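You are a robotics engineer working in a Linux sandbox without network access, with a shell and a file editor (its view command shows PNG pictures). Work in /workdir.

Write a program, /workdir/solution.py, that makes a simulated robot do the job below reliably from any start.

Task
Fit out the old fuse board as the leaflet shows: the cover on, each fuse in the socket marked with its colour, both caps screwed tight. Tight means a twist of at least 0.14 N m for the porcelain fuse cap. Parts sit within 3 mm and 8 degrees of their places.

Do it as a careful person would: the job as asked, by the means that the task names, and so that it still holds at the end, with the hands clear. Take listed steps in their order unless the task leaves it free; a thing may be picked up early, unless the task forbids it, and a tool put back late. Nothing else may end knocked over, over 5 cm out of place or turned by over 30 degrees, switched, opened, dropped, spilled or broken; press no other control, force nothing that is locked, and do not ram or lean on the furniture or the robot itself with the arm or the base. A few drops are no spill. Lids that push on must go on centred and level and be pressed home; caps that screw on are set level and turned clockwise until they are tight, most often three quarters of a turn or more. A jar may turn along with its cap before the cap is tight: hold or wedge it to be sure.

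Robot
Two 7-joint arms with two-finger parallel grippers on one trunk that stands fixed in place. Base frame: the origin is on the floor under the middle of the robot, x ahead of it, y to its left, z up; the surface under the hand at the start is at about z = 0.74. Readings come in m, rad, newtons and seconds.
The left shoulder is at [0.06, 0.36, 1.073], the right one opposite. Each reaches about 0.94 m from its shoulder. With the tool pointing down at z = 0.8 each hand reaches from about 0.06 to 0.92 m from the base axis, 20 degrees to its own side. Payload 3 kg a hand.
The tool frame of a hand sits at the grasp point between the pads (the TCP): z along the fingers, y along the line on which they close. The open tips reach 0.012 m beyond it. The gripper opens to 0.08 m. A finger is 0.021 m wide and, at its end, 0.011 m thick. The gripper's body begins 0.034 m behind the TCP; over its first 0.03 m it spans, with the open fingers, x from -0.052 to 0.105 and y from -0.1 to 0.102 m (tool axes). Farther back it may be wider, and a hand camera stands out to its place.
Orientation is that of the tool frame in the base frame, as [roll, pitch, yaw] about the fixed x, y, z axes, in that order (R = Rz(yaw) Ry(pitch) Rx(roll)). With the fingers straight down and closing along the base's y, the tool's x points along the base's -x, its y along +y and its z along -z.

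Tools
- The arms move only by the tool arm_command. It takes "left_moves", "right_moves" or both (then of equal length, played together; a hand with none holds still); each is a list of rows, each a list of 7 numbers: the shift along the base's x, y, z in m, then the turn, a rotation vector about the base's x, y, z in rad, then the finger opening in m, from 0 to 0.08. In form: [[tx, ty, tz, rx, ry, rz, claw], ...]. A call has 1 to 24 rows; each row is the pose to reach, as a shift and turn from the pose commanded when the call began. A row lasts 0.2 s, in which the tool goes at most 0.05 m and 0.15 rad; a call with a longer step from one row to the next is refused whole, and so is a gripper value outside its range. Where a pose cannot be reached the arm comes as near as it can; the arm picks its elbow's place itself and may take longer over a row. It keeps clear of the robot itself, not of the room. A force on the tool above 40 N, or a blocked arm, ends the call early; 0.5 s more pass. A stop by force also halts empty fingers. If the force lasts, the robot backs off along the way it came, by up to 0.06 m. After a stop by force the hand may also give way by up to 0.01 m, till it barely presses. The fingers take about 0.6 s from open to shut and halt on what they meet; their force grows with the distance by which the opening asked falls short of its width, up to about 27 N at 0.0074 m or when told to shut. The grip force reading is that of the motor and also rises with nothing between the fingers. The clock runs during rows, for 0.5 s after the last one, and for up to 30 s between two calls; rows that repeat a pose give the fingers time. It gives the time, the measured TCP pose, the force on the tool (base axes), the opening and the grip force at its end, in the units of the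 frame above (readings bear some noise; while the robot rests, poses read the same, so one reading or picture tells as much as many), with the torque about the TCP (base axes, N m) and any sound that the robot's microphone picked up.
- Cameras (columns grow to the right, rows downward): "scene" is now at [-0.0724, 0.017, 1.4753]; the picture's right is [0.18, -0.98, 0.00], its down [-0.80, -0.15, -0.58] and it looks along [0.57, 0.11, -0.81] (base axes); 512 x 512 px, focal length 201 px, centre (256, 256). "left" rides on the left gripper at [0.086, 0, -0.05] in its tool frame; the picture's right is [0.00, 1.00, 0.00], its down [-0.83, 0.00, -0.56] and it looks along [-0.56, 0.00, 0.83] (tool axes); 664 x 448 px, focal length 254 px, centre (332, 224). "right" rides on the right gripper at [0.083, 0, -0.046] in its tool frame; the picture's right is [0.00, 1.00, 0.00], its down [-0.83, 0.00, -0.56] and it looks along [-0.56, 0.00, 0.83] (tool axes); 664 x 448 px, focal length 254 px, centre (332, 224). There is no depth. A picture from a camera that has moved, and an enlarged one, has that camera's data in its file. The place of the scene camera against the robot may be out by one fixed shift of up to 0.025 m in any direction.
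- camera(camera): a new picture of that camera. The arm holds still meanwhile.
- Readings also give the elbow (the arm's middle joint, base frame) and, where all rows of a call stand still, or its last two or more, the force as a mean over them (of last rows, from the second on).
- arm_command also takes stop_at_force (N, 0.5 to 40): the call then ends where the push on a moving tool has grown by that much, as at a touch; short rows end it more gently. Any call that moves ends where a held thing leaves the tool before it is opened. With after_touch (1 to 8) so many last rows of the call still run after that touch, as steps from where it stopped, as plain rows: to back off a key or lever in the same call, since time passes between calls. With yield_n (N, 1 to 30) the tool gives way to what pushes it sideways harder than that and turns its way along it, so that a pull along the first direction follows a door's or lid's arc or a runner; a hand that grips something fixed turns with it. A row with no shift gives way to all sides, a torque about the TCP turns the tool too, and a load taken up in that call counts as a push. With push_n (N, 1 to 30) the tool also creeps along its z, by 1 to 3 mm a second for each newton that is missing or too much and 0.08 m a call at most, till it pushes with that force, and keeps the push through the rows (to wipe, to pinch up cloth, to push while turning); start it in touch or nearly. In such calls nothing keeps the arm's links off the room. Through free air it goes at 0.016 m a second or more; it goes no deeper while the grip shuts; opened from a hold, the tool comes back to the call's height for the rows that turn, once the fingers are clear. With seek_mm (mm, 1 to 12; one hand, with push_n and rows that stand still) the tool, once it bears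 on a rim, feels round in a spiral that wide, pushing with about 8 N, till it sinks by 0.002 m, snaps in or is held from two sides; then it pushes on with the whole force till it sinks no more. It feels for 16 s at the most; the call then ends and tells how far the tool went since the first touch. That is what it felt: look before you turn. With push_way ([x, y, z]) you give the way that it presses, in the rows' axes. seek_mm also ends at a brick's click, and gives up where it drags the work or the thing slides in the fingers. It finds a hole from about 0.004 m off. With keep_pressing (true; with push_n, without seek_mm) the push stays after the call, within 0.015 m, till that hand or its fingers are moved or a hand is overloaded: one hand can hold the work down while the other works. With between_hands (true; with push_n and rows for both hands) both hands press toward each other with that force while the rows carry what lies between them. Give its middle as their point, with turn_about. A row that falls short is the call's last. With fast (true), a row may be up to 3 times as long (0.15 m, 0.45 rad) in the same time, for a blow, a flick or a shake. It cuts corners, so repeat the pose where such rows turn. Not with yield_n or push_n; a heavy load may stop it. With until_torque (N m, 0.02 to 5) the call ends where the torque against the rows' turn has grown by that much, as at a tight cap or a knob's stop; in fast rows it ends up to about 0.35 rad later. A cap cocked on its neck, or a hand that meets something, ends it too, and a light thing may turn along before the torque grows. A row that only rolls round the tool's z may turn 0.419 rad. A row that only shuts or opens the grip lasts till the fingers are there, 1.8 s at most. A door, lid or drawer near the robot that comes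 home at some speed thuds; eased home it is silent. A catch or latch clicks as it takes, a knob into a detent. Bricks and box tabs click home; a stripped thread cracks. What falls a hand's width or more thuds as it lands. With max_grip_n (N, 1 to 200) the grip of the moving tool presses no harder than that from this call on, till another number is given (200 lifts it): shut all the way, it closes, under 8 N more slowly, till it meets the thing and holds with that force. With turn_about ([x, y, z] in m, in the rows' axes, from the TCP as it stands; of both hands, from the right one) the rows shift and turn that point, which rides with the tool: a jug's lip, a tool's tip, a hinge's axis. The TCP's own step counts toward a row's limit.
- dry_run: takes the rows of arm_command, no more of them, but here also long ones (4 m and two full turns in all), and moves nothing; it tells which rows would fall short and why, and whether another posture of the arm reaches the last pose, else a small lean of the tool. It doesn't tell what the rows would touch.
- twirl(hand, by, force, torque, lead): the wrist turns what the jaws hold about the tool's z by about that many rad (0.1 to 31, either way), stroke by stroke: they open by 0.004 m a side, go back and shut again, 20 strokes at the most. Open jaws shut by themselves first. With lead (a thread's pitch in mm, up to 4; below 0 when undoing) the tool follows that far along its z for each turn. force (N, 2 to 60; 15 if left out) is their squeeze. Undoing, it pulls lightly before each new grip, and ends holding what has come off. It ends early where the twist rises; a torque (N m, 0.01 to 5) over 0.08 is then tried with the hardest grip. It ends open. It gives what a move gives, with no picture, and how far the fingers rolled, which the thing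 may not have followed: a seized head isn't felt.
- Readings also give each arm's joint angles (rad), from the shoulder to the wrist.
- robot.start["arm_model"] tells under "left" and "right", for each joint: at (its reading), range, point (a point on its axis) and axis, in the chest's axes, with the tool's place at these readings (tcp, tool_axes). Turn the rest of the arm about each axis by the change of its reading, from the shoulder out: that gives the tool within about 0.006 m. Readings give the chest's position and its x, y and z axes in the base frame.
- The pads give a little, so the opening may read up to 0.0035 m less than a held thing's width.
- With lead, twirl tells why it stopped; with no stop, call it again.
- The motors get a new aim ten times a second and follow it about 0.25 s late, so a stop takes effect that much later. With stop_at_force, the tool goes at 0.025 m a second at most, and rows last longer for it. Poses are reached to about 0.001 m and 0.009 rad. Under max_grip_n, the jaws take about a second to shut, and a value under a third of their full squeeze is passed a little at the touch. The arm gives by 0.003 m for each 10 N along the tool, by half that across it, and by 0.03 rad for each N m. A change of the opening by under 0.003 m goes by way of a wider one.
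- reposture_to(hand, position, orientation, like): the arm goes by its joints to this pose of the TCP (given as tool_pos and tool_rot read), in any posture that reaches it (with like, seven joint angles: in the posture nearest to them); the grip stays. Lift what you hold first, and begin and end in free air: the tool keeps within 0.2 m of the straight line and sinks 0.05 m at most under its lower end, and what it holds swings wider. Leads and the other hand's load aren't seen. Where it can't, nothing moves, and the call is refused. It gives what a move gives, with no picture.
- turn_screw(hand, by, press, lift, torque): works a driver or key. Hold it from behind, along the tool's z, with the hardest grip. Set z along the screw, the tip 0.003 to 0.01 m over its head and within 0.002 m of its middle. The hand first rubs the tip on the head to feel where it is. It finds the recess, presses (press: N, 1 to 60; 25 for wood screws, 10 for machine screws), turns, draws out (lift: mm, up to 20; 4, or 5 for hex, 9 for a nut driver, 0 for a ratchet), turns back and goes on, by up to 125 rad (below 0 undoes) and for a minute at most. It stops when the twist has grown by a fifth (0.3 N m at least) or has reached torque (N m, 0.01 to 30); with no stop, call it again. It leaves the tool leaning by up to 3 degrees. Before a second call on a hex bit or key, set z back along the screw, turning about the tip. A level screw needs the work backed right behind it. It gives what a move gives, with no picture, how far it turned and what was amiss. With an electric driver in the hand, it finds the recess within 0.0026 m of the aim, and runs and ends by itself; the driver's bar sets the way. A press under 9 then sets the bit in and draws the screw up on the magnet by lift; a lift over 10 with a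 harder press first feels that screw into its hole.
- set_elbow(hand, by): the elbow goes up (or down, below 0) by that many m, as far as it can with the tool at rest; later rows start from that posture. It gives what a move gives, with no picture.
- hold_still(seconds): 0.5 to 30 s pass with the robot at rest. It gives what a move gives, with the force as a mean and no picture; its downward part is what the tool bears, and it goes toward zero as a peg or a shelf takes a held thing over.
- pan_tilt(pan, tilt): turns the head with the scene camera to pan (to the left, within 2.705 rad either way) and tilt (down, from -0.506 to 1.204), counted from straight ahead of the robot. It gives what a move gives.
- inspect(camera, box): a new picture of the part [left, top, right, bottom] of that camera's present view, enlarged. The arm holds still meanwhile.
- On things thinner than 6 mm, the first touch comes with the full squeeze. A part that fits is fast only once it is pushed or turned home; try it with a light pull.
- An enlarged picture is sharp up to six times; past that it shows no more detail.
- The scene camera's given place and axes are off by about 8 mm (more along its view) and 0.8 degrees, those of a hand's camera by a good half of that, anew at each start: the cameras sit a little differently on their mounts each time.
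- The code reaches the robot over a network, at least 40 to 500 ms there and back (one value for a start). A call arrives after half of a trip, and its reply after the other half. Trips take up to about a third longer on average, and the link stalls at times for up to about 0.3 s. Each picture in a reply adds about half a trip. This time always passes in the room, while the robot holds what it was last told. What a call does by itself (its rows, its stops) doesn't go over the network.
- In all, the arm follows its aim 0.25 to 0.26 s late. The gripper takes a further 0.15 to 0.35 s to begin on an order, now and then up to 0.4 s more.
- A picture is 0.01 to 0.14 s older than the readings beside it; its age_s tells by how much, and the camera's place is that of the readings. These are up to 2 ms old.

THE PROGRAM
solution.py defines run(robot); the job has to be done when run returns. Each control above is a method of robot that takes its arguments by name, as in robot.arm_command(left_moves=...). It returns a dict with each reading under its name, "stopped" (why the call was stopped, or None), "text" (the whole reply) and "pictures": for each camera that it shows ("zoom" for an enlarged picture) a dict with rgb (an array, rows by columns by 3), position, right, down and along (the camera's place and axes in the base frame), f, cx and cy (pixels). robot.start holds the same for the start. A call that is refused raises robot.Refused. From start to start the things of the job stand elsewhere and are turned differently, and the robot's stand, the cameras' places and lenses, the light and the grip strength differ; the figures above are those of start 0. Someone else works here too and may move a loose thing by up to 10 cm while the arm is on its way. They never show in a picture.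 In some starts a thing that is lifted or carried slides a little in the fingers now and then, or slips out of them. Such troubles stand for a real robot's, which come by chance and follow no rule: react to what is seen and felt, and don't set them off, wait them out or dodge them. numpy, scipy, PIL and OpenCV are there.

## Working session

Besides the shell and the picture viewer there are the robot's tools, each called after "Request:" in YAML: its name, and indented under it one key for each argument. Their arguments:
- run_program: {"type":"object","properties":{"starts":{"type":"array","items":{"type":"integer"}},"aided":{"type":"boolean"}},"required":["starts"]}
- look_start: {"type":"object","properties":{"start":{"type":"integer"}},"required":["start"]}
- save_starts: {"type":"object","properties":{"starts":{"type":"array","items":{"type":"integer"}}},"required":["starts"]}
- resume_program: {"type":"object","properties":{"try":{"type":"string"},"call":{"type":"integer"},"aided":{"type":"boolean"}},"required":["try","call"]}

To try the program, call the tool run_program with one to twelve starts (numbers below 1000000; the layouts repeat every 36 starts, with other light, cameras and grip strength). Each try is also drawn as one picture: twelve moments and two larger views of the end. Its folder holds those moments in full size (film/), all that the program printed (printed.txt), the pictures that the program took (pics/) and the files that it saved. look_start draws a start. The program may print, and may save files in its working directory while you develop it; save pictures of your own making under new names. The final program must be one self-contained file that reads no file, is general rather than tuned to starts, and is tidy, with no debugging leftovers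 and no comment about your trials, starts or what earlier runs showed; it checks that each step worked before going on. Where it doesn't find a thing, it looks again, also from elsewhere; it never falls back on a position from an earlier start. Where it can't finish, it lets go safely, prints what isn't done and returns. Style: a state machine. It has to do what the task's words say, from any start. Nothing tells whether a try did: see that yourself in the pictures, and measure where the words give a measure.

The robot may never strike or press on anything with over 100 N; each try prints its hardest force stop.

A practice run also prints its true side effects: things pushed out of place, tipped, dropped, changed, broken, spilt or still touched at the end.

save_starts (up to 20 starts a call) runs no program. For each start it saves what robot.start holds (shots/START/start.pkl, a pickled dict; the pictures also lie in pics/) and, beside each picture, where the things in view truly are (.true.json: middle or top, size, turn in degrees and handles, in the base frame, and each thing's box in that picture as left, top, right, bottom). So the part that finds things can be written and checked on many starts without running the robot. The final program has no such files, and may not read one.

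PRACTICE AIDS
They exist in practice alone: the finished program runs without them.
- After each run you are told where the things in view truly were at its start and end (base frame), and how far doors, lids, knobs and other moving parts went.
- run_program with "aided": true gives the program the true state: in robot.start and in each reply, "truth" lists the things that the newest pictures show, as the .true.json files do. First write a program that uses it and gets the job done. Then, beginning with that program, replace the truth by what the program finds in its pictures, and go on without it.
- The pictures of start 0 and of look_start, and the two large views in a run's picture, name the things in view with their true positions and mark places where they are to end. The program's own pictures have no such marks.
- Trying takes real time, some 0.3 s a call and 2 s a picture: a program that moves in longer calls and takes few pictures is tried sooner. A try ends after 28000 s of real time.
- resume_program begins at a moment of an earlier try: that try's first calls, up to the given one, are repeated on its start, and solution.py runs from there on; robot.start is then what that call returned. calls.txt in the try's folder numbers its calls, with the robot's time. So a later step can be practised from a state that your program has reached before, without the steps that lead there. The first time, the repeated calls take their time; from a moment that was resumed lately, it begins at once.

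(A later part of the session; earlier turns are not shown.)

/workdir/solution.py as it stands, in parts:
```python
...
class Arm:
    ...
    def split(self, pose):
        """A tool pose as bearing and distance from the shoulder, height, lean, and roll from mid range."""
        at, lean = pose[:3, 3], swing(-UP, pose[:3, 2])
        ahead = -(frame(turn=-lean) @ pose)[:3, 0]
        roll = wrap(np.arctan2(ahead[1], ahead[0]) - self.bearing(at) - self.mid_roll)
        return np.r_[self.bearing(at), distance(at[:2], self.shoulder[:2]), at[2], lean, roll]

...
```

```bash
cd /workdir && cp solution.py final_e35.py && rm -rf bak/src_e35 && cp -r src bak/src_e35 && ls runs/055_start281 && for s in $(seq 276 287); do echo "== $s: $(tr '\n' '|' < runs/055_start$s/printed.txt)"; done; tail -30 runs/055_start281/calls.txt | cut -c1-260
```

```text
calls.txt
film
film.png
pics
printed.txt
solution.py
== 276: The board is fitted out.|
== 277: Setback in approach: the cover is not where it was seen|The board is fitted out.|
== 278: The board is fitted out.|
== 279: The board is fitted out.|
== 280: Setback in approach: the cover is not where it was seen|The board is fitted out.|
== 281: The board is fitted out.|
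== 282: The board is fitted out.|
== 283: The board is fitted out.|
== 284: The board is fitted out.|
== 285: The board is fitted out.|
== 286: The board is fitted out.|
== 287: Setback in approach: the cap is not where it was seen|The board is fitted out.|
221 439.1 s arm_command
222 441.3 s arm_command
223 442.2 s arm_command
224 443.8 s arm_command
225 448.6 s arm_command
226 449.7 s arm_command
227 451.8 s arm_command
228 452.7 s arm_command
229 454.5 s arm_command
230 456.1 s arm_command
231 457.0 s arm_command
232 457.9 s arm_command
233 458.8 s arm_command
234 459.7 s arm_command
235 460.6 s arm_command
236 461.5 s arm_command
237 462.5 s arm_command
238 463.4 s arm_command
239 464.3 s arm_command
240 465.2 s arm_command
241 466.1 s arm_command
242 467.0 s arm_command
243 468.7 s arm_command
244 470.2 s arm_command
245 473.7 s arm_command
246 473.9 s camera
247 477.6 s arm_command
248 477.9 s camera
249 480.2 s arm_command
250 481.7 s arm_command
```

View /workdir/runs/055_start281/film.png

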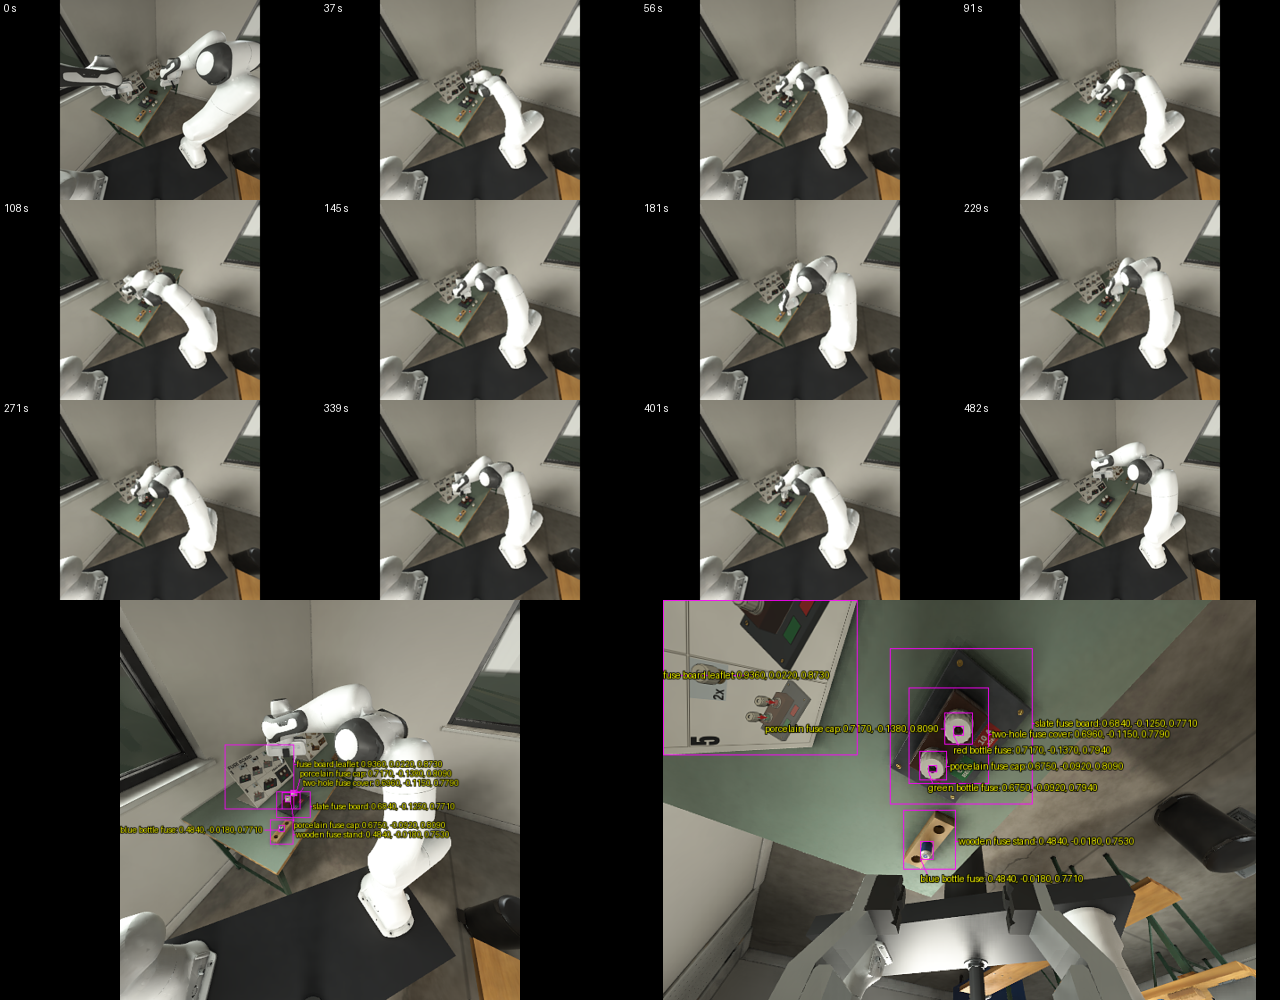

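View /workdir/runs/055_start287/film.png

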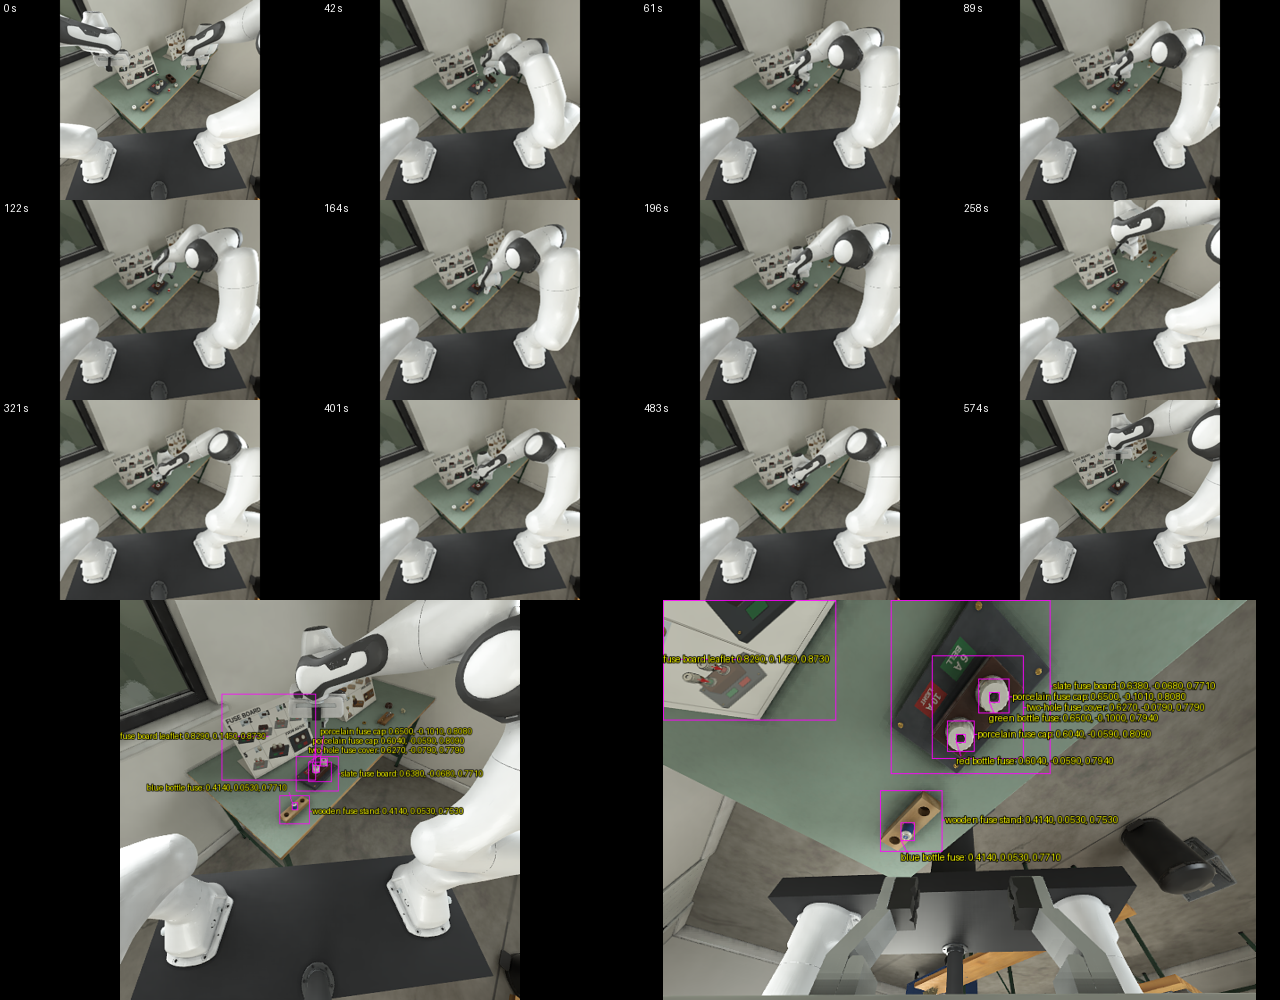

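```bash
cd /workdir && grep -n -i -E "symmetr|half a turn|either way|both ways" solution.py | head; sed -n 1,40p solution.py; cat > endcheck.py <<'EOF'
import numpy as np
D={276:((.696,-.015,-159),(.701,-.03,-159),(.673,-.041),(.731,-.019)),
277:((.554,-.156,-96),(.57,-.157,-96),(.567,-.188),(.573,-.126)),
278:((.579,-.065,-41),(.59,-.053,-41),(.612,-.073),(.566,-.033)),
279:((.64,-.059,-67),(.655,-.054,-67),(.667,-.081),(.643,-.025)),
280:((.741,-.113,41),(.729,-.101,41),(.753,-.081),(.707,-.122)),
281:((.684,-.125,-48),(.696,-.115,132),(.717,-.137),(.675,-.092)),
282:((.608,-.072,-48),(.619,-.062,133),(.64,-.084),(.599,-.039)),
283:((.78,-.13,-145),(.789,-.143,-145),(.764,-.161),(.815,-.125)),
284:((.626,-.099,-82),(.642,-.098,-82),(.647,-.128),(.637,-.066)),
285:((.734,-.128,147),(.725,-.141,147),(.699,-.124),(.751,-.158)),
286:((.671,-.093,40),(.661,-.081,40),(.685,-.061),(.637,-.101)),
287:((.638,-.068,138),(.627,-.079,-42),(.604,-.059),(.65,-.1))}
for s,(b,c,r,g) in D.items():
    a=np.radians(b[2]);R=np.array([[np.cos(a),np.sin(a)],[-np.sin(a),np.cos(a)]])
    f=lambda p:np.round(1000*R@(np.array(p[:2])-b[:2]),1)
    print(s,'cover',f(c),(c[2]-b[2]+90)%180-90,'red',f(r),'green',f(g))
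EOF
python3 endcheck.py; ls runs/055_start287/pics | head -80 | tr '\n' ' '
```

```text
"""Fit out the fuse board: the cover, the green fuse, the red fuse, then both caps.

Things are found with the hand cameras, by laying their known outlines on the pictures' edges. Each part is
looked at before it is gripped, measured in the fingers before it is put in, and looked at again in its place.
The job itself is the state machine Job at the end of this file.
"""
from contextlib import suppress
from copy import copy
from dataclasses import dataclass, replace
from functools import cached_property
from itertools import chain, product

import cv2
import numpy as np
from scipy.spatial import cKDTree
from scipy.spatial.transform import Rotation

MM = 0.001
TABLE = 0.74
UP = np.array([0.0, 0.0, 1.0])
UPRIGHT = np.eye(4)


class Setback(Exception):
    """A step did not work out."""


# ---------------------------------------------------------------- poses (4 x 4 matrices)

def frame(shift=(0, 0, 0), turn=(0, 0, 0)):
    """The pose with this shift and rotation vector."""
    pose = np.eye(4)
    pose[:3, :3] = cv2.Rodrigues(np.array(turn, float))[0]
    pose[:3, 3] = shift
    return pose


def spin(angle):
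    return frame(turn=angle * UP)

276 cover [ 0.7 15.8] 0 red [30.8 16. ] green [-31.2  16.3]
277 cover [-0.7 16. ] 0 red [30.5 16.3] green [-31.8  15.8]
278 cover [ 0.4 16.3] 0 red [30.2 15.6] green [-30.8  15.6]
279 cover [ 1.3 15.8] 0 red [30.8 16.3] green [-30.1  16. ]
280 cover [-1.2 16.9] 0 red [30.1 16.3] green [-31.6  15.5]
281 cover [ 0.6 15.6] 0 red [31.  16.5] green [-30.5  15.4]
282 cover [-0.1 14.9] 1 red [30.3 15.8] green [-30.5  15.4]
283 cover [ 0.1 15.8] 0 red [30.9 16.2] green [-31.5  16. ]
284 cover [ 1.2 16. ] 0 red [31.6 16.8] green [-31.1  15.5]
285 cover [ 0.5 15.8] 0 red [31.5 15.7] green [-30.6  15.9]
286 cover [ 0.1 15.6] 0 red [31.3 15.5] green [-31.2  15.7]
287 cover [ 0.8 15.5] 0 red [31.3 16.1] green [-30.3  15.8]
000_left.json 000_left.png 000_right.json 000_right.png 000_scene.json 000_scene.png 005_right.json 005_right.png 006_zoom.json 006_zoom.png 008_right.json 008_right.png 009_zoom.json 009_zoom.png 012_right.json 012_right.png 013_zoom.json 013_zoom.png 016_right.json 016_right.png 018_right.json 018_right.png 021_right.json 021_right.png 025_zoom.json 025_zoom.png 033_right.json 033_right.png 034_zoom.json 034_zoom.png 049_right.json 049_right.png 052_right.json 052_right.png 055_right.json 055_right.png 059_zoom.json 059_zoom.png 066_right.json 066_right.png 067_zoom.json 067_zoom.png 078_right.json 078_right.png 081_right.json 081_right.png 084_right.json 084_right.png 087_zoom.json 087_zoom.png 094_right.json 094_right.png 095_zoom.json 095_zoom.png 106_right.json 106_right.png 109_right.json 109_right.png 112_right.json 112_right.png 117_right.json 117_right.png 120_right.json 120_right.png 122_right.json 122_right.png 127_zoom.json 127_zoom.png 129_zoom.json 129_zoom.png 131_zoom.json 131_zoom.png 136_right.json 136_right.png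 139_zoom.json 139_zoom.png 146_right.json 146_right.png 147_zoom.json 147_zoom.png 
```

```bash
cd /workdir && grep -n -i "cover" solution.py | head -50; python3 - <<'EOF'
import cv2, numpy as np, glob
rows=[]
for s in (287,286,281,284):
    fs=sorted(glob.glob(f'runs/055_start{s}/pics/*_right.png')+glob.glob(f'runs/055_start{s}/pics/*_zoom.png'))
    fs=[f for f in fs if 44<=int(f.split('/')[-1][:3])<=58][:3]
    ims=[]
    for f in fs:
        im=cv2.resize(cv2.imread(f),(498,336)); cv2.putText(im,f"{s} {f.split('/')[-1]}",(5,18),0,0.6,(0,255,255),2); ims.append(im)
    while len(ims)<3: ims.append(np.zeros((336,498,3),np.uint8))
    rows.append(np.hstack(ims))
cv2.imwrite('cover_both_ways.png',np.vstack(rows))
EOF
```

```text
1:"""Fit out the fuse board: the cover, the green fuse, the red fuse, then both caps.
115:def board_shape(labels=("green", "red"), covered=False):
118:    if covered:
122:        if not covered:
124:        pieces += [drum("porcelain", (19, 57 if covered else 50.3), (19, 61.2), (18, RIM_TOP), at=at),
131:    "cover": [block("brown", 122, 54, 0, 36, bevel=1.2)] + [drum("hole", (20, 36.1), at=(x, 0)) for x in SOCKET_X],
173:# the cover can be upright, stand on an end, lie on a side, or lie on its top.
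175:COVER_TURNS = (0, 0, 0), (0, -np.pi / 2, 0), (np.pi / 2, 0, 0), (0, np.pi, 0)
181:    for turn in COVER_TURNS if kind == "cover" else ROUND_TURNS:
270:    def covers(self, thing, point):
427:    "cover": (["brown"], 0.025, 0.055, np.arange(0, 180, 10)),
555:LOOSE_KINDS = "cover", "green fuse", "red fuse", "cap", "stand"
592:        return any(view.covers(fixture, thing.at) for fixture in [self.board, *self.leaflets])
612:        turns = Rotation.random(1500 if kind == "cover" else 300, random_state=0).as_rotvec()
648:        self.board.shape = board_shape(self.labels, covered=None in self.fitted)
930:PARTS = {"cover": Part(0.054, 0.007, 0.014, 0.021, 0.042, 2, 0.1, FAINT), "green fuse": FUSE, "red fuse": FUSE,
967:def cover_grips():
969:    _, _, on_side, on_top = stances("cover")
970:    part, found = PARTS["cover"], []
1007:    found = cover_grips() if kind == "cover" else round_grips(kind)
1022:    if kind != "cover":  # count from the turn at which the fingers close level
1049:STEPS = ("cover", None), ("green fuse", "green"), ("red fuse", "red"), ("cap", "green"), ("cap", "red")
1061:    """A state machine: each state is a method that returns the next. A Setback leads to recover."""
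1090:                state = None if state == self.finish else self.finish if self.given_up else self.recover
1276:        if self.kind != "cover":  # the fingers stop short of the socket's rim
1318:        if self.kind == "cover":
1359:    def recover(self):
1443:        if self.kind != "cover" and abs(part.pose[2, 2]) < 0.8:  # along its axis, so that it does not roll
1489:        headings = np.arange(1 if stance is UPRIGHT and self.kind != "cover" else 8) * np.pi / 4
1541:        turn_shows = self.kind == "cover" or abs(part.pose[2, 2]) < 0.8
```

View /workdir/cover_both_ways.png

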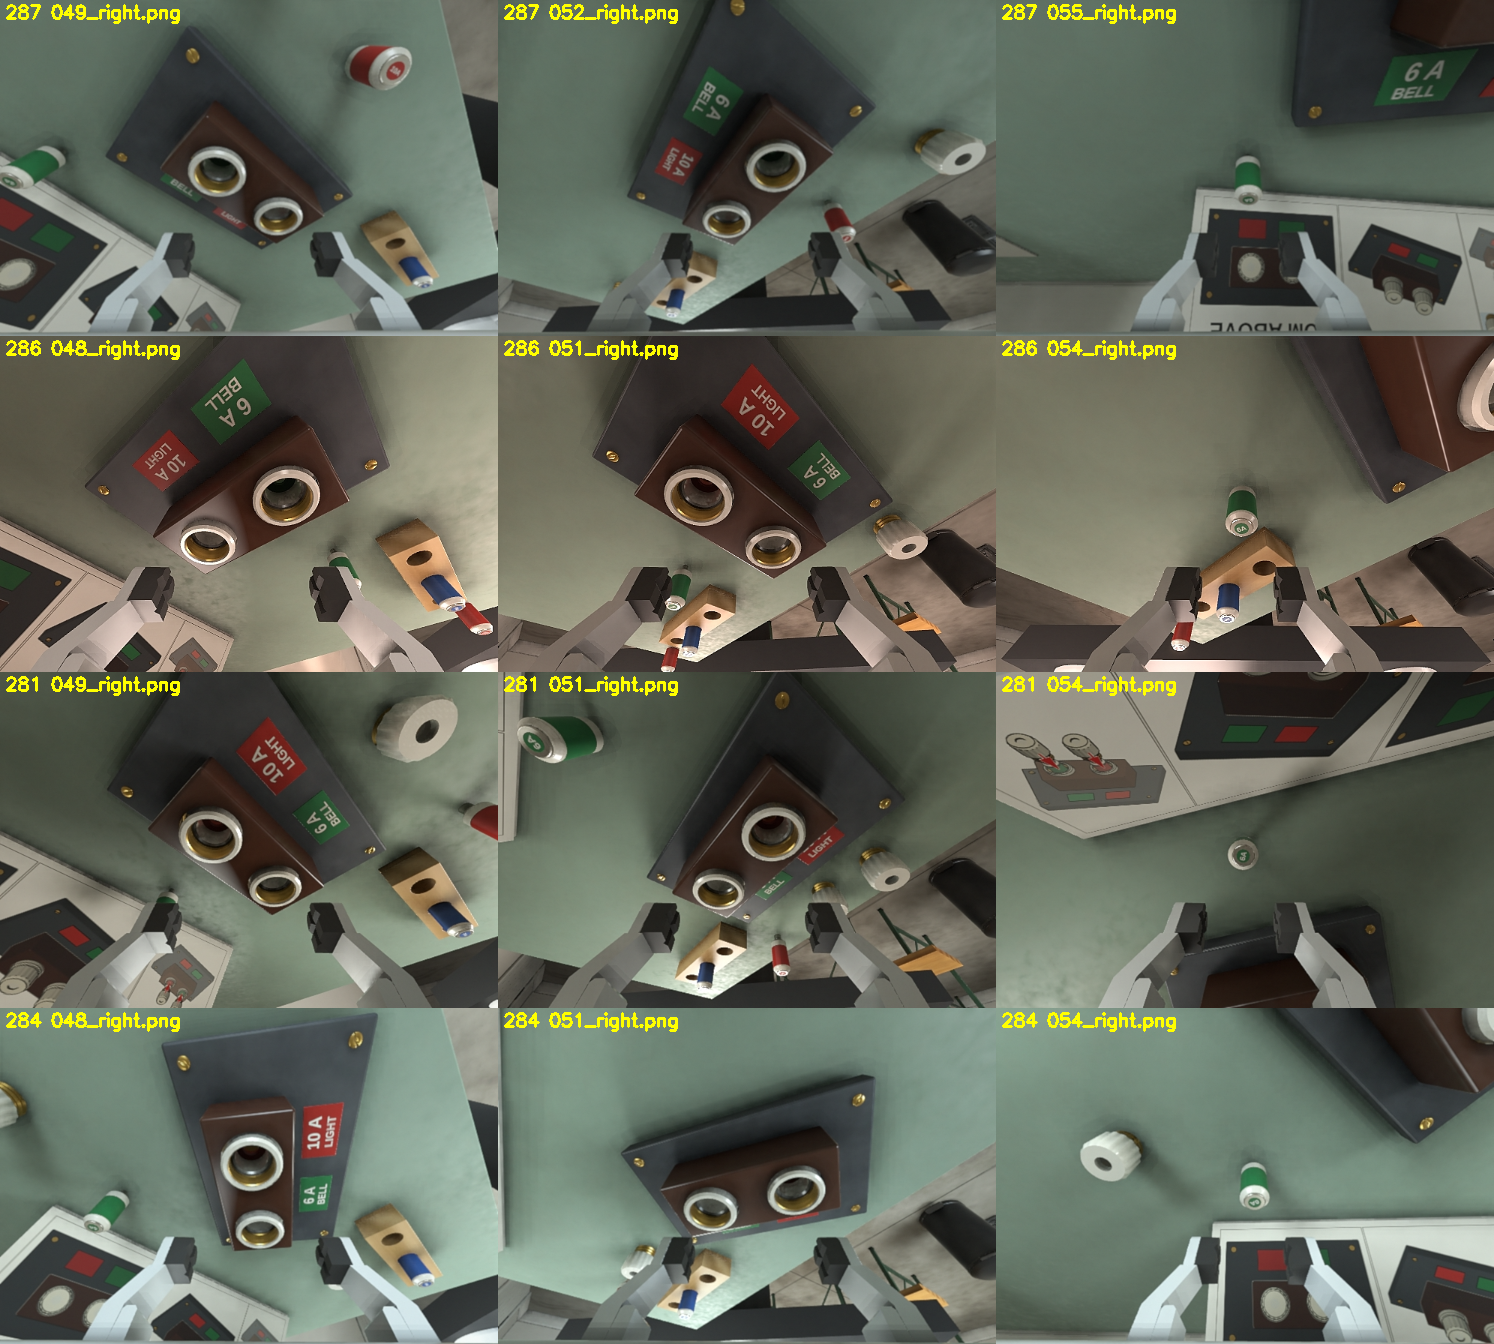

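Request:
run_program:
  starts: [288,289,290,291,292,293,294,295,296,297,298,299]
  aided: false

```text
start 288: the program ran to its end; ended at 482 s after 255 calls; force stops 0; side effects: none; picture: runs/056_start288/film.png
truly, at the start (base frame, m): slate fuse board middle [0.603, -0.035, 0.771], turned 59.0 degrees; two-hole fuse cover middle [0.843, -0.325, 0.758], turned 37.0 degrees; red bottle fuse middle [0.588, 0.13, 0.765], turned 88.0 degrees; green bottle fuse middle [0.695, -0.154, 0.765], turned 7.0 degrees; porcelain fuse cap middle [0.659, 0.245, 0.756], turned -138.0 degrees; porcelain fuse cap middle [0.741, -0.119, 0.756], turned -88.0 degrees; blue bottle fuse middle [0.449, 0.088, 0.771], turned 135.0 degrees; wooden fuse stand middle [0.449, 0.088, 0.753], turned -45.0 degrees
truly, at the end (base frame, m): slate fuse board middle [0.603, -0.035, 0.771], turned 58.0 degrees; two-hole fuse cover middle [0.589, -0.027, 0.779], turned 58.0 degrees; red bottle fuse middle [0.606, 0.0, 0.794], turned 56.0 degrees; green bottle fuse middle [0.573, -0.053, 0.794], turned 19.0 degrees; porcelain fuse cap middle [0.573, -0.053, 0.809], turned 18.0 degrees; porcelain fuse cap middle [0.606, 0.0, 0.809], turned 111.0 degrees; blue bottle fuse middle [0.449, 0.088, 0.771], turned 135.0 degrees; wooden fuse stand middle [0.449, 0.088, 0.753], turned -45.0 degrees; fuse board leaflet middle [0.926, 0.12, 0.873], turned -48.0 degrees
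The board is fitted out.

start 289: the program ran to its end; ended at 575 s after 289 calls; force stops 0; side effects: none; picture: runs/056_start289/film.png
truly, at the start (base frame, m): slate fuse board middle [0.635, -0.02, 0.771], turned -83.0 degrees; two-hole fuse cover middle [0.81, -0.173, 0.758], turned -44.0 degrees; red bottle fuse middle [0.511, 0.099, 0.765], turned -59.0 degrees; green bottle fuse middle [0.578, 0.141, 0.765], turned -47.0 degrees; porcelain fuse cap middle [0.431, 0.004, 0.756], turned -47.0 degrees; porcelain fuse cap middle [0.747, 0.074, 0.756], turned -39.0 degrees; fuse board leaflet middle [0.824, 0.25, 0.873], turned -32.0 degrees; blue bottle fuse middle [0.449, 0.088, 0.771], turned 135.0 degrees; wooden fuse stand middle [0.449, 0.088, 0.753], turned -45.0 degrees
truly, at the end (base frame, m): slate fuse board middle [0.633, -0.02, 0.771], turned -83.0 degrees; two-hole fuse cover middle [0.649, -0.017, 0.779], turned -83.0 degrees; red bottle fuse middle [0.653, -0.049, 0.794], turned 160.0 degrees; green bottle fuse middle [0.645, 0.013, 0.794], turned -53.0 degrees; porcelain fuse cap middle [0.653, -0.049, 0.809], turned -153.0 degrees; porcelain fuse cap middle [0.645, 0.013, 0.809], turned 78.0 degrees; blue bottle fuse middle [0.449, 0.088, 0.771], turned 135.0 degrees; wooden fuse stand middle [0.449, 0.088, 0.753], turned -45.0 degrees; fuse board leaflet middle [0.824, 0.25, 0.873], turned -32.0 degrees
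Setback in carry: the cap is not in the fingers
The board is fitted out.

start 290: the program ran to its end; ended at 496 s after 263 calls; force stops 0; side effects: none; picture: runs/056_start290/film.png
truly, at the start (base frame, m): slate fuse board middle [0.345, -0.446, 0.771], turned -64.0 degrees; two-hole fuse cover middle [0.356, -0.682, 0.758], turned -167.0 degrees; red bottle fuse middle [0.41, -0.197, 0.765], turned -140.0 degrees; green bottle fuse middle [0.483, -0.447, 0.765], turned -163.0 degrees; porcelain fuse cap middle [0.447, -0.273, 0.756], turned -28.0 degrees; porcelain fuse cap middle [0.524, -0.599, 0.756], turned 49.0 degrees; blue bottle fuse middle [0.33, -0.205, 0.771], turned 90.0 degrees; wooden fuse stand middle [0.33, -0.205, 0.753], turned -90.0 degrees; fuse board leaflet middle [0.721, -0.413, 0.873], turned -96.0 degrees
truly, at the end (base frame, m): slate fuse board middle [0.344, -0.446, 0.771], turned -64.0 degrees; two-hole fuse cover middle [0.359, -0.438, 0.779], turned -64.0 degrees; red bottle fuse middle [0.372, -0.466, 0.794], turned 125.0 degrees; green bottle fuse middle [0.345, -0.411, 0.794], turned -167.0 degrees; porcelain fuse cap middle [0.372, -0.467, 0.808], turned 89.0 degrees; porcelain fuse cap middle [0.345, -0.411, 0.809], turned -103.0 degrees; blue bottle fuse middle [0.33, -0.205, 0.771], turned 90.0 degrees; wooden fuse stand middle [0.33, -0.205, 0.753], turned -90.0 degrees; fuse board leaflet middle [0.721, -0.413, 0.873], turned -96.0 degrees
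The board is fitted out.

start 291: the program ran to its end; ended at 667 s after 293 calls; force stops 0; side effects: none; picture: runs/056_start291/film.png
truly, at the start (base frame, m): slate fuse board middle [0.567, -0.161, 0.771], turned 143.0 degrees; two-hole fuse cover middle [0.529, -0.355, 0.758], turned -40.0 degrees; red bottle fuse middle [0.511, 0.035, 0.765], turned 173.0 degrees; green bottle fuse middle [0.402, -0.145, 0.765], turned 102.0 degrees; porcelain fuse cap middle [0.625, 0.163, 0.756], turned -15.0 degrees; porcelain fuse cap middle [0.398, -0.235, 0.756], turned 150.0 degrees; blue bottle fuse middle [0.48, 0.145, 0.771], turned 90.0 degrees; wooden fuse stand middle [0.48, 0.145, 0.753], turned -90.0 degrees; fuse board leaflet middle [0.85, -0.077, 0.873], turned -85.0 degrees
truly, at the end (base frame, m): slate fuse board middle [0.567, -0.161, 0.771], turned 143.0 degrees; two-hole fuse cover middle [0.558, -0.173, 0.779], turned -37.0 degrees; red bottle fuse middle [0.533, -0.155, 0.794], turned 73.0 degrees; green bottle fuse middle [0.582, -0.193, 0.794], turned 32.0 degrees; porcelain fuse cap middle [0.533, -0.155, 0.809], turned 178.0 degrees; porcelain fuse cap middle [0.582, -0.192, 0.809], turned -31.0 degrees; fuse board leaflet middle [0.85, -0.077, 0.873], turned -85.0 degrees; blue bottle fuse middle [0.48, 0.145, 0.771], turned 90.0 degrees; wooden fuse stand middle [0.48, 0.145, 0.753], turned -90.0 degrees; porcelain switch insert middle [0.49, -0.63, 0.764], turned -65.0 degrees
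Setback in approach: the cap is not where it was seen
The board is fitted out.

start 292: the program ran to its end; ended at 431 s after 241 calls; force stops 0; side effects: none; picture: runs/056_start292/film.png
truly, at the start (base frame, m): slate fuse board middle [0.682, -0.05, 0.771], turned 16.0 degrees; two-hole fuse cover middle [0.813, -0.208, 0.758], turned 130.0 degrees; red bottle fuse middle [0.675, 0.182, 0.765], turned 114.0 degrees; green bottle fuse middle [0.514, 0.179, 0.765], turned 147.0 degrees; porcelain fuse cap middle [0.595, 0.189, 0.756], turned -83.0 degrees; porcelain fuse cap middle [0.876, -0.088, 0.756], turned -179.0 degrees; blue bottle fuse middle [0.52, 0.088, 0.771], turned 135.0 degrees; wooden fuse stand middle [0.52, 0.088, 0.753], turned -45.0 degrees
truly, at the end (base frame, m): slate fuse board middle [0.682, -0.05, 0.771], turned 16.0 degrees; two-hole fuse cover middle [0.677, -0.035, 0.779], turned 16.0 degrees; red bottle fuse middle [0.708, -0.026, 0.794], turned -161.0 degrees; green bottle fuse middle [0.648, -0.043, 0.794], turned 162.0 degrees; porcelain fuse cap middle [0.708, -0.026, 0.808], turned -172.0 degrees; porcelain fuse cap middle [0.648, -0.043, 0.809], turned -81.0 degrees; blue bottle fuse middle [0.52, 0.088, 0.771], turned 135.0 degrees; wooden fuse stand middle [0.52, 0.088, 0.753], turned -45.0 degrees; fuse board leaflet middle [0.939, 0.206, 0.873], turned -60.0 degrees
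The board is fitted out.

start 293: the program ran to its end; ended at 656 s after 308 calls; force stops 0; side effects: none; picture: runs/056_start293/film.png
truly, at the start (base frame, m): slate fuse board middle [0.653, -0.14, 0.771], turned -22.0 degrees; two-hole fuse cover middle [0.915, -0.282, 0.758], turned 40.0 degrees; red bottle fuse middle [0.623, 0.133, 0.765], turned 126.0 degrees; green bottle fuse middle [0.421, 0.104, 0.765], turned 24.0 degrees; porcelain fuse cap middle [0.63, 0.059, 0.756], turned -75.0 degrees; porcelain fuse cap middle [0.744, -0.02, 0.756], turned 135.0 degrees; blue bottle fuse middle [0.484, -0.018, 0.771], turned 135.0 degrees; wooden fuse stand middle [0.484, -0.018, 0.753], turned -45.0 degrees
truly, at the end (base frame, m): slate fuse board middle [0.653, -0.141, 0.771], turned -22.0 degrees; two-hole fuse cover middle [0.658, -0.127, 0.779], turned -22.0 degrees; red bottle fuse middle [0.687, -0.138, 0.794], turned 145.0 degrees; green bottle fuse middle [0.63, -0.115, 0.794], turned 2.0 degrees; porcelain fuse cap middle [0.63, -0.115, 0.809], turned 134.0 degrees; porcelain fuse cap middle [0.688, -0.138, 0.809], turned -31.0 degrees; fuse board leaflet middle [0.928, -0.005, 0.873], turned -48.0 degrees; blue bottle fuse middle [0.484, -0.018, 0.771], turned 135.0 degrees; wooden fuse stand middle [0.484, -0.018, 0.753], turned -45.0 degrees
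Setback in carry: the arm did not get to its pose
Setback in insert: the cover did not go in
The board is fitted out.

start 294: the program ran to its end; ended at 549 s after 261 calls; force stops 0; side effects: none; picture: runs/056_start294/film.png
truly, at the start (base frame, m): slate fuse board middle [0.711, -0.112, 0.771], turned -66.0 degrees; two-hole fuse cover middle [0.811, -0.316, 0.758], turned 45.0 degrees; red bottle fuse middle [0.707, 0.136, 0.765], turned -48.0 degrees; green bottle fuse middle [0.531, 0.138, 0.765], turned 123.0 degrees; porcelain fuse cap middle [0.492, -0.039, 0.756], turned 158.0 degrees; porcelain fuse cap middle [0.822, 0.01, 0.756], turned -180.0 degrees; blue bottle fuse middle [0.52, 0.018, 0.771], turned 135.0 degrees; wooden fuse stand middle [0.52, 0.018, 0.753], turned -45.0 degrees
truly, at the end (base frame, m): slate fuse board middle [0.709, -0.112, 0.771], turned -66.0 degrees; two-hole fuse cover middle [0.724, -0.106, 0.779], turned 114.0 degrees; red bottle fuse middle [0.737, -0.134, 0.794], turned -38.0 degrees; green bottle fuse middle [0.711, -0.077, 0.794], turned 71.0 degrees; porcelain fuse cap middle [0.711, -0.077, 0.809], turned -22.0 degrees; porcelain fuse cap middle [0.737, -0.134, 0.809], turned 139.0 degrees; blue bottle fuse middle [0.52, 0.018, 0.771], turned 135.0 degrees; fuse board leaflet middle [0.92, 0.143, 0.873], turned -48.0 degrees; wooden fuse stand middle [0.52, 0.018, 0.753], turned -45.0 degrees
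Setback in approach: the cover is not where it was seen
The board is fitted out.

start 295: the program ran to its end; ended at 485 s after 243 calls; force stops 0; side effects: none; picture: runs/056_start295/film.png
truly, at the start (base frame, m): slate fuse board middle [0.724, -0.123, 0.771], turned -103.0 degrees; two-hole fuse cover middle [0.822, -0.364, 0.758], turned -81.0 degrees; red bottle fuse middle [0.657, -0.283, 0.765], turned 146.0 degrees; green bottle fuse middle [0.568, 0.085, 0.765], turned -35.0 degrees; porcelain fuse cap middle [0.655, 0.084, 0.756], turned -140.0 degrees; porcelain fuse cap middle [0.919, -0.255, 0.756], turned -22.0 degrees; fuse board leaflet middle [0.85, 0.097, 0.873], turned -46.0 degrees; blue bottle fuse middle [0.484, -0.018, 0.771], turned 135.0 degrees; wooden fuse stand middle [0.484, -0.018, 0.753], turned -45.0 degrees
truly, at the end (base frame, m): slate fuse board middle [0.723, -0.123, 0.771], turned -103.0 degrees; two-hole fuse cover middle [0.739, -0.126, 0.779], turned -102.0 degrees; red bottle fuse middle [0.731, -0.156, 0.794], turned 138.0 degrees; green bottle fuse middle [0.745, -0.096, 0.794], turned -63.0 degrees; porcelain fuse cap middle [0.732, -0.156, 0.808], turned 28.0 degrees; porcelain fuse cap middle [0.746, -0.096, 0.809], turned 75.0 degrees; fuse board leaflet middle [0.85, 0.097, 0.873], turned -46.0 degrees; blue bottle fuse middle [0.484, -0.018, 0.771], turned 135.0 degrees; wooden fuse stand middle [0.484, -0.018, 0.753], turned -45.0 degrees
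The board is fitted out.

start 296: the program ran to its end; ended at 470 s after 247 calls; force stops 0; side effects: none; picture: runs/056_start296/film.png
truly, at the start (base frame, m): slate fuse board middle [0.455, -0.17, 0.771], turned 89.0 degrees; two-hole fuse cover middle [0.454, -0.458, 0.758], turned -81.0 degrees; red bottle fuse middle [0.445, 0.016, 0.765], turned 36.0 degrees; green bottle fuse middle [0.334, -0.07, 0.765], turned -95.0 degrees; porcelain fuse cap middle [0.522, 0.129, 0.756], turned -4.0 degrees; porcelain fuse cap middle [0.509, -0.326, 0.756], turned 155.0 degrees; blue bottle fuse middle [0.38, 0.045, 0.771], turned 90.0 degrees; wooden fuse stand middle [0.38, 0.045, 0.753], turned -90.0 degrees; fuse board leaflet middle [0.764, -0.222, 0.873], turned -88.0 degrees
truly, at the end (base frame, m): slate fuse board middle [0.447, -0.174, 0.771], turned 86.0 degrees; two-hole fuse cover middle [0.43, -0.173, 0.779], turned -94.0 degrees; red bottle fuse middle [0.432, -0.142, 0.794], turned 12.0 degrees; green bottle fuse middle [0.429, -0.204, 0.794], turned -123.0 degrees; porcelain fuse cap middle [0.433, -0.142, 0.809], turned 163.0 degrees; porcelain fuse cap middle [0.429, -0.204, 0.809], turned -25.0 degrees; blue bottle fuse middle [0.38, 0.045, 0.771], turned 90.0 degrees; wooden fuse stand middle [0.38, 0.045, 0.753], turned -90.0 degrees; fuse board leaflet middle [0.764, -0.222, 0.873], turned -88.0 degrees
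The board is fitted out.

start 297: the program ran to its end; ended at 659 s after 328 calls; force stops 0; side effects: none; picture: runs/056_start297/film.png
truly, at the start (base frame, m): slate fuse board middle [0.725, -0.118, 0.771], turned -40.0 degrees; two-hole fuse cover middle [0.888, -0.264, 0.758], turned -89.0 degrees; red bottle fuse middle [0.618, 0.02, 0.765], turned -151.0 degrees; green bottle fuse middle [0.647, -0.2, 0.765], turned -155.0 degrees; porcelain fuse cap middle [0.531, 0.024, 0.756], turned -62.0 degrees; porcelain fuse cap middle [0.679, -0.267, 0.756], turned -67.0 degrees; blue bottle fuse middle [0.484, -0.018, 0.771], turned 135.0 degrees; wooden fuse stand middle [0.484, -0.018, 0.753], turned -45.0 degrees
truly, at the end (base frame, m): slate fuse board middle [0.724, -0.116, 0.771], turned -40.0 degrees; two-hole fuse cover middle [0.735, -0.103, 0.779], turned -39.0 degrees; red bottle fuse middle [0.759, -0.123, 0.794], turned -127.0 degrees; green bottle fuse middle [0.711, -0.084, 0.794], turned -165.0 degrees; porcelain fuse cap middle [0.759, -0.123, 0.808], turned -28.0 degrees; porcelain fuse cap middle [0.711, -0.084, 0.809], turned 126.0 degrees; fuse board leaflet middle [0.946, 0.052, 0.873], turned -56.0 degrees; blue bottle fuse middle [0.484, -0.018, 0.771], turned 135.0 degrees; wooden fuse stand middle [0.484, -0.018, 0.753], turned -45.0 degrees
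Setback in carry: the cover is not in the fingers
The board is fitted out.

start 298: the program ran to its end; ended at 478 s after 241 calls; force stops 0; side effects: none; picture: runs/056_start298/film.png
truly, at the start (base frame, m): slate fuse board middle [0.443, -0.633, 0.771], turned -94.0 degrees; two-hole fuse cover middle [0.298, -0.548, 0.758], turned -117.0 degrees; red bottle fuse middle [0.246, -0.344, 0.765], turned -145.0 degrees; green bottle fuse middle [0.336, -0.394, 0.765], turned 75.0 degrees; porcelain fuse cap middle [0.42, -0.27, 0.756], turned 71.0 degrees; porcelain fuse cap middle [0.439, -0.482, 0.756], turned 85.0 degrees; fuse board leaflet middle [0.725, -0.437, 0.873], turned -103.0 degrees; blue bottle fuse middle [0.33, -0.205, 0.771], turned 90.0 degrees; wooden fuse stand middle [0.33, -0.205, 0.753], turned -90.0 degrees
truly, at the end (base frame, m): slate fuse board middle [0.444, -0.633, 0.771], turned -94.0 degrees; two-hole fuse cover middle [0.459, -0.635, 0.779], turned -94.0 degrees; red bottle fuse middle [0.458, -0.665, 0.794], turned 45.0 degrees; green bottle fuse middle [0.462, -0.603, 0.794], turned 66.0 degrees; porcelain fuse cap middle [0.458, -0.665, 0.809], turned 174.0 degrees; porcelain fuse cap middle [0.462, -0.603, 0.809], turned -1.0 degrees; fuse board leaflet middle [0.725, -0.437, 0.873], turned -103.0 degrees
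The board is fitted out.

start 299: the program ran to its end; ended at 477 s after 239 calls; force stops 0; side effects: none; picture: runs/056_start299/film.png
truly, at the start (base frame, m): slate fuse board middle [0.452, -0.161, 0.771], turned -96.0 degrees; two-hole fuse cover middle [0.405, -0.424, 0.758], turned -75.0 degrees; red bottle fuse middle [0.54, 0.001, 0.765], turned 49.0 degrees; green bottle fuse middle [0.497, 0.001, 0.765], turned -5.0 degrees; porcelain fuse cap middle [0.508, 0.128, 0.756], turned -34.0 degrees; porcelain fuse cap middle [0.573, -0.242, 0.756], turned -88.0 degrees; fuse board leaflet middle [0.726, -0.173, 0.873], turned -86.0 degrees; blue bottle fuse middle [0.38, 0.045, 0.771], turned 90.0 degrees; wooden fuse stand middle [0.38, 0.045, 0.753], turned -90.0 degrees
truly, at the end (base frame, m): slate fuse board middle [0.449, -0.161, 0.771], turned -96.0 degrees; two-hole fuse cover middle [0.465, -0.164, 0.779], turned -97.0 degrees; red bottle fuse middle [0.461, -0.194, 0.794], turned 103.0 degrees; green bottle fuse middle [0.469, -0.132, 0.794], turned 35.0 degrees; porcelain fuse cap middle [0.462, -0.194, 0.809], turned 130.0 degrees; porcelain fuse cap middle [0.469, -0.132, 0.809], turned 153.0 degrees; fuse board leaflet middle [0.726, -0.173, 0.873], turned -86.0 degrees; blue bottle fuse middle [0.38, 0.045, 0.771], turned 90.0 degrees; wooden fuse stand middle [0.38, 0.045, 0.753], turned -90.0 degrees
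The board is fitted out.
```

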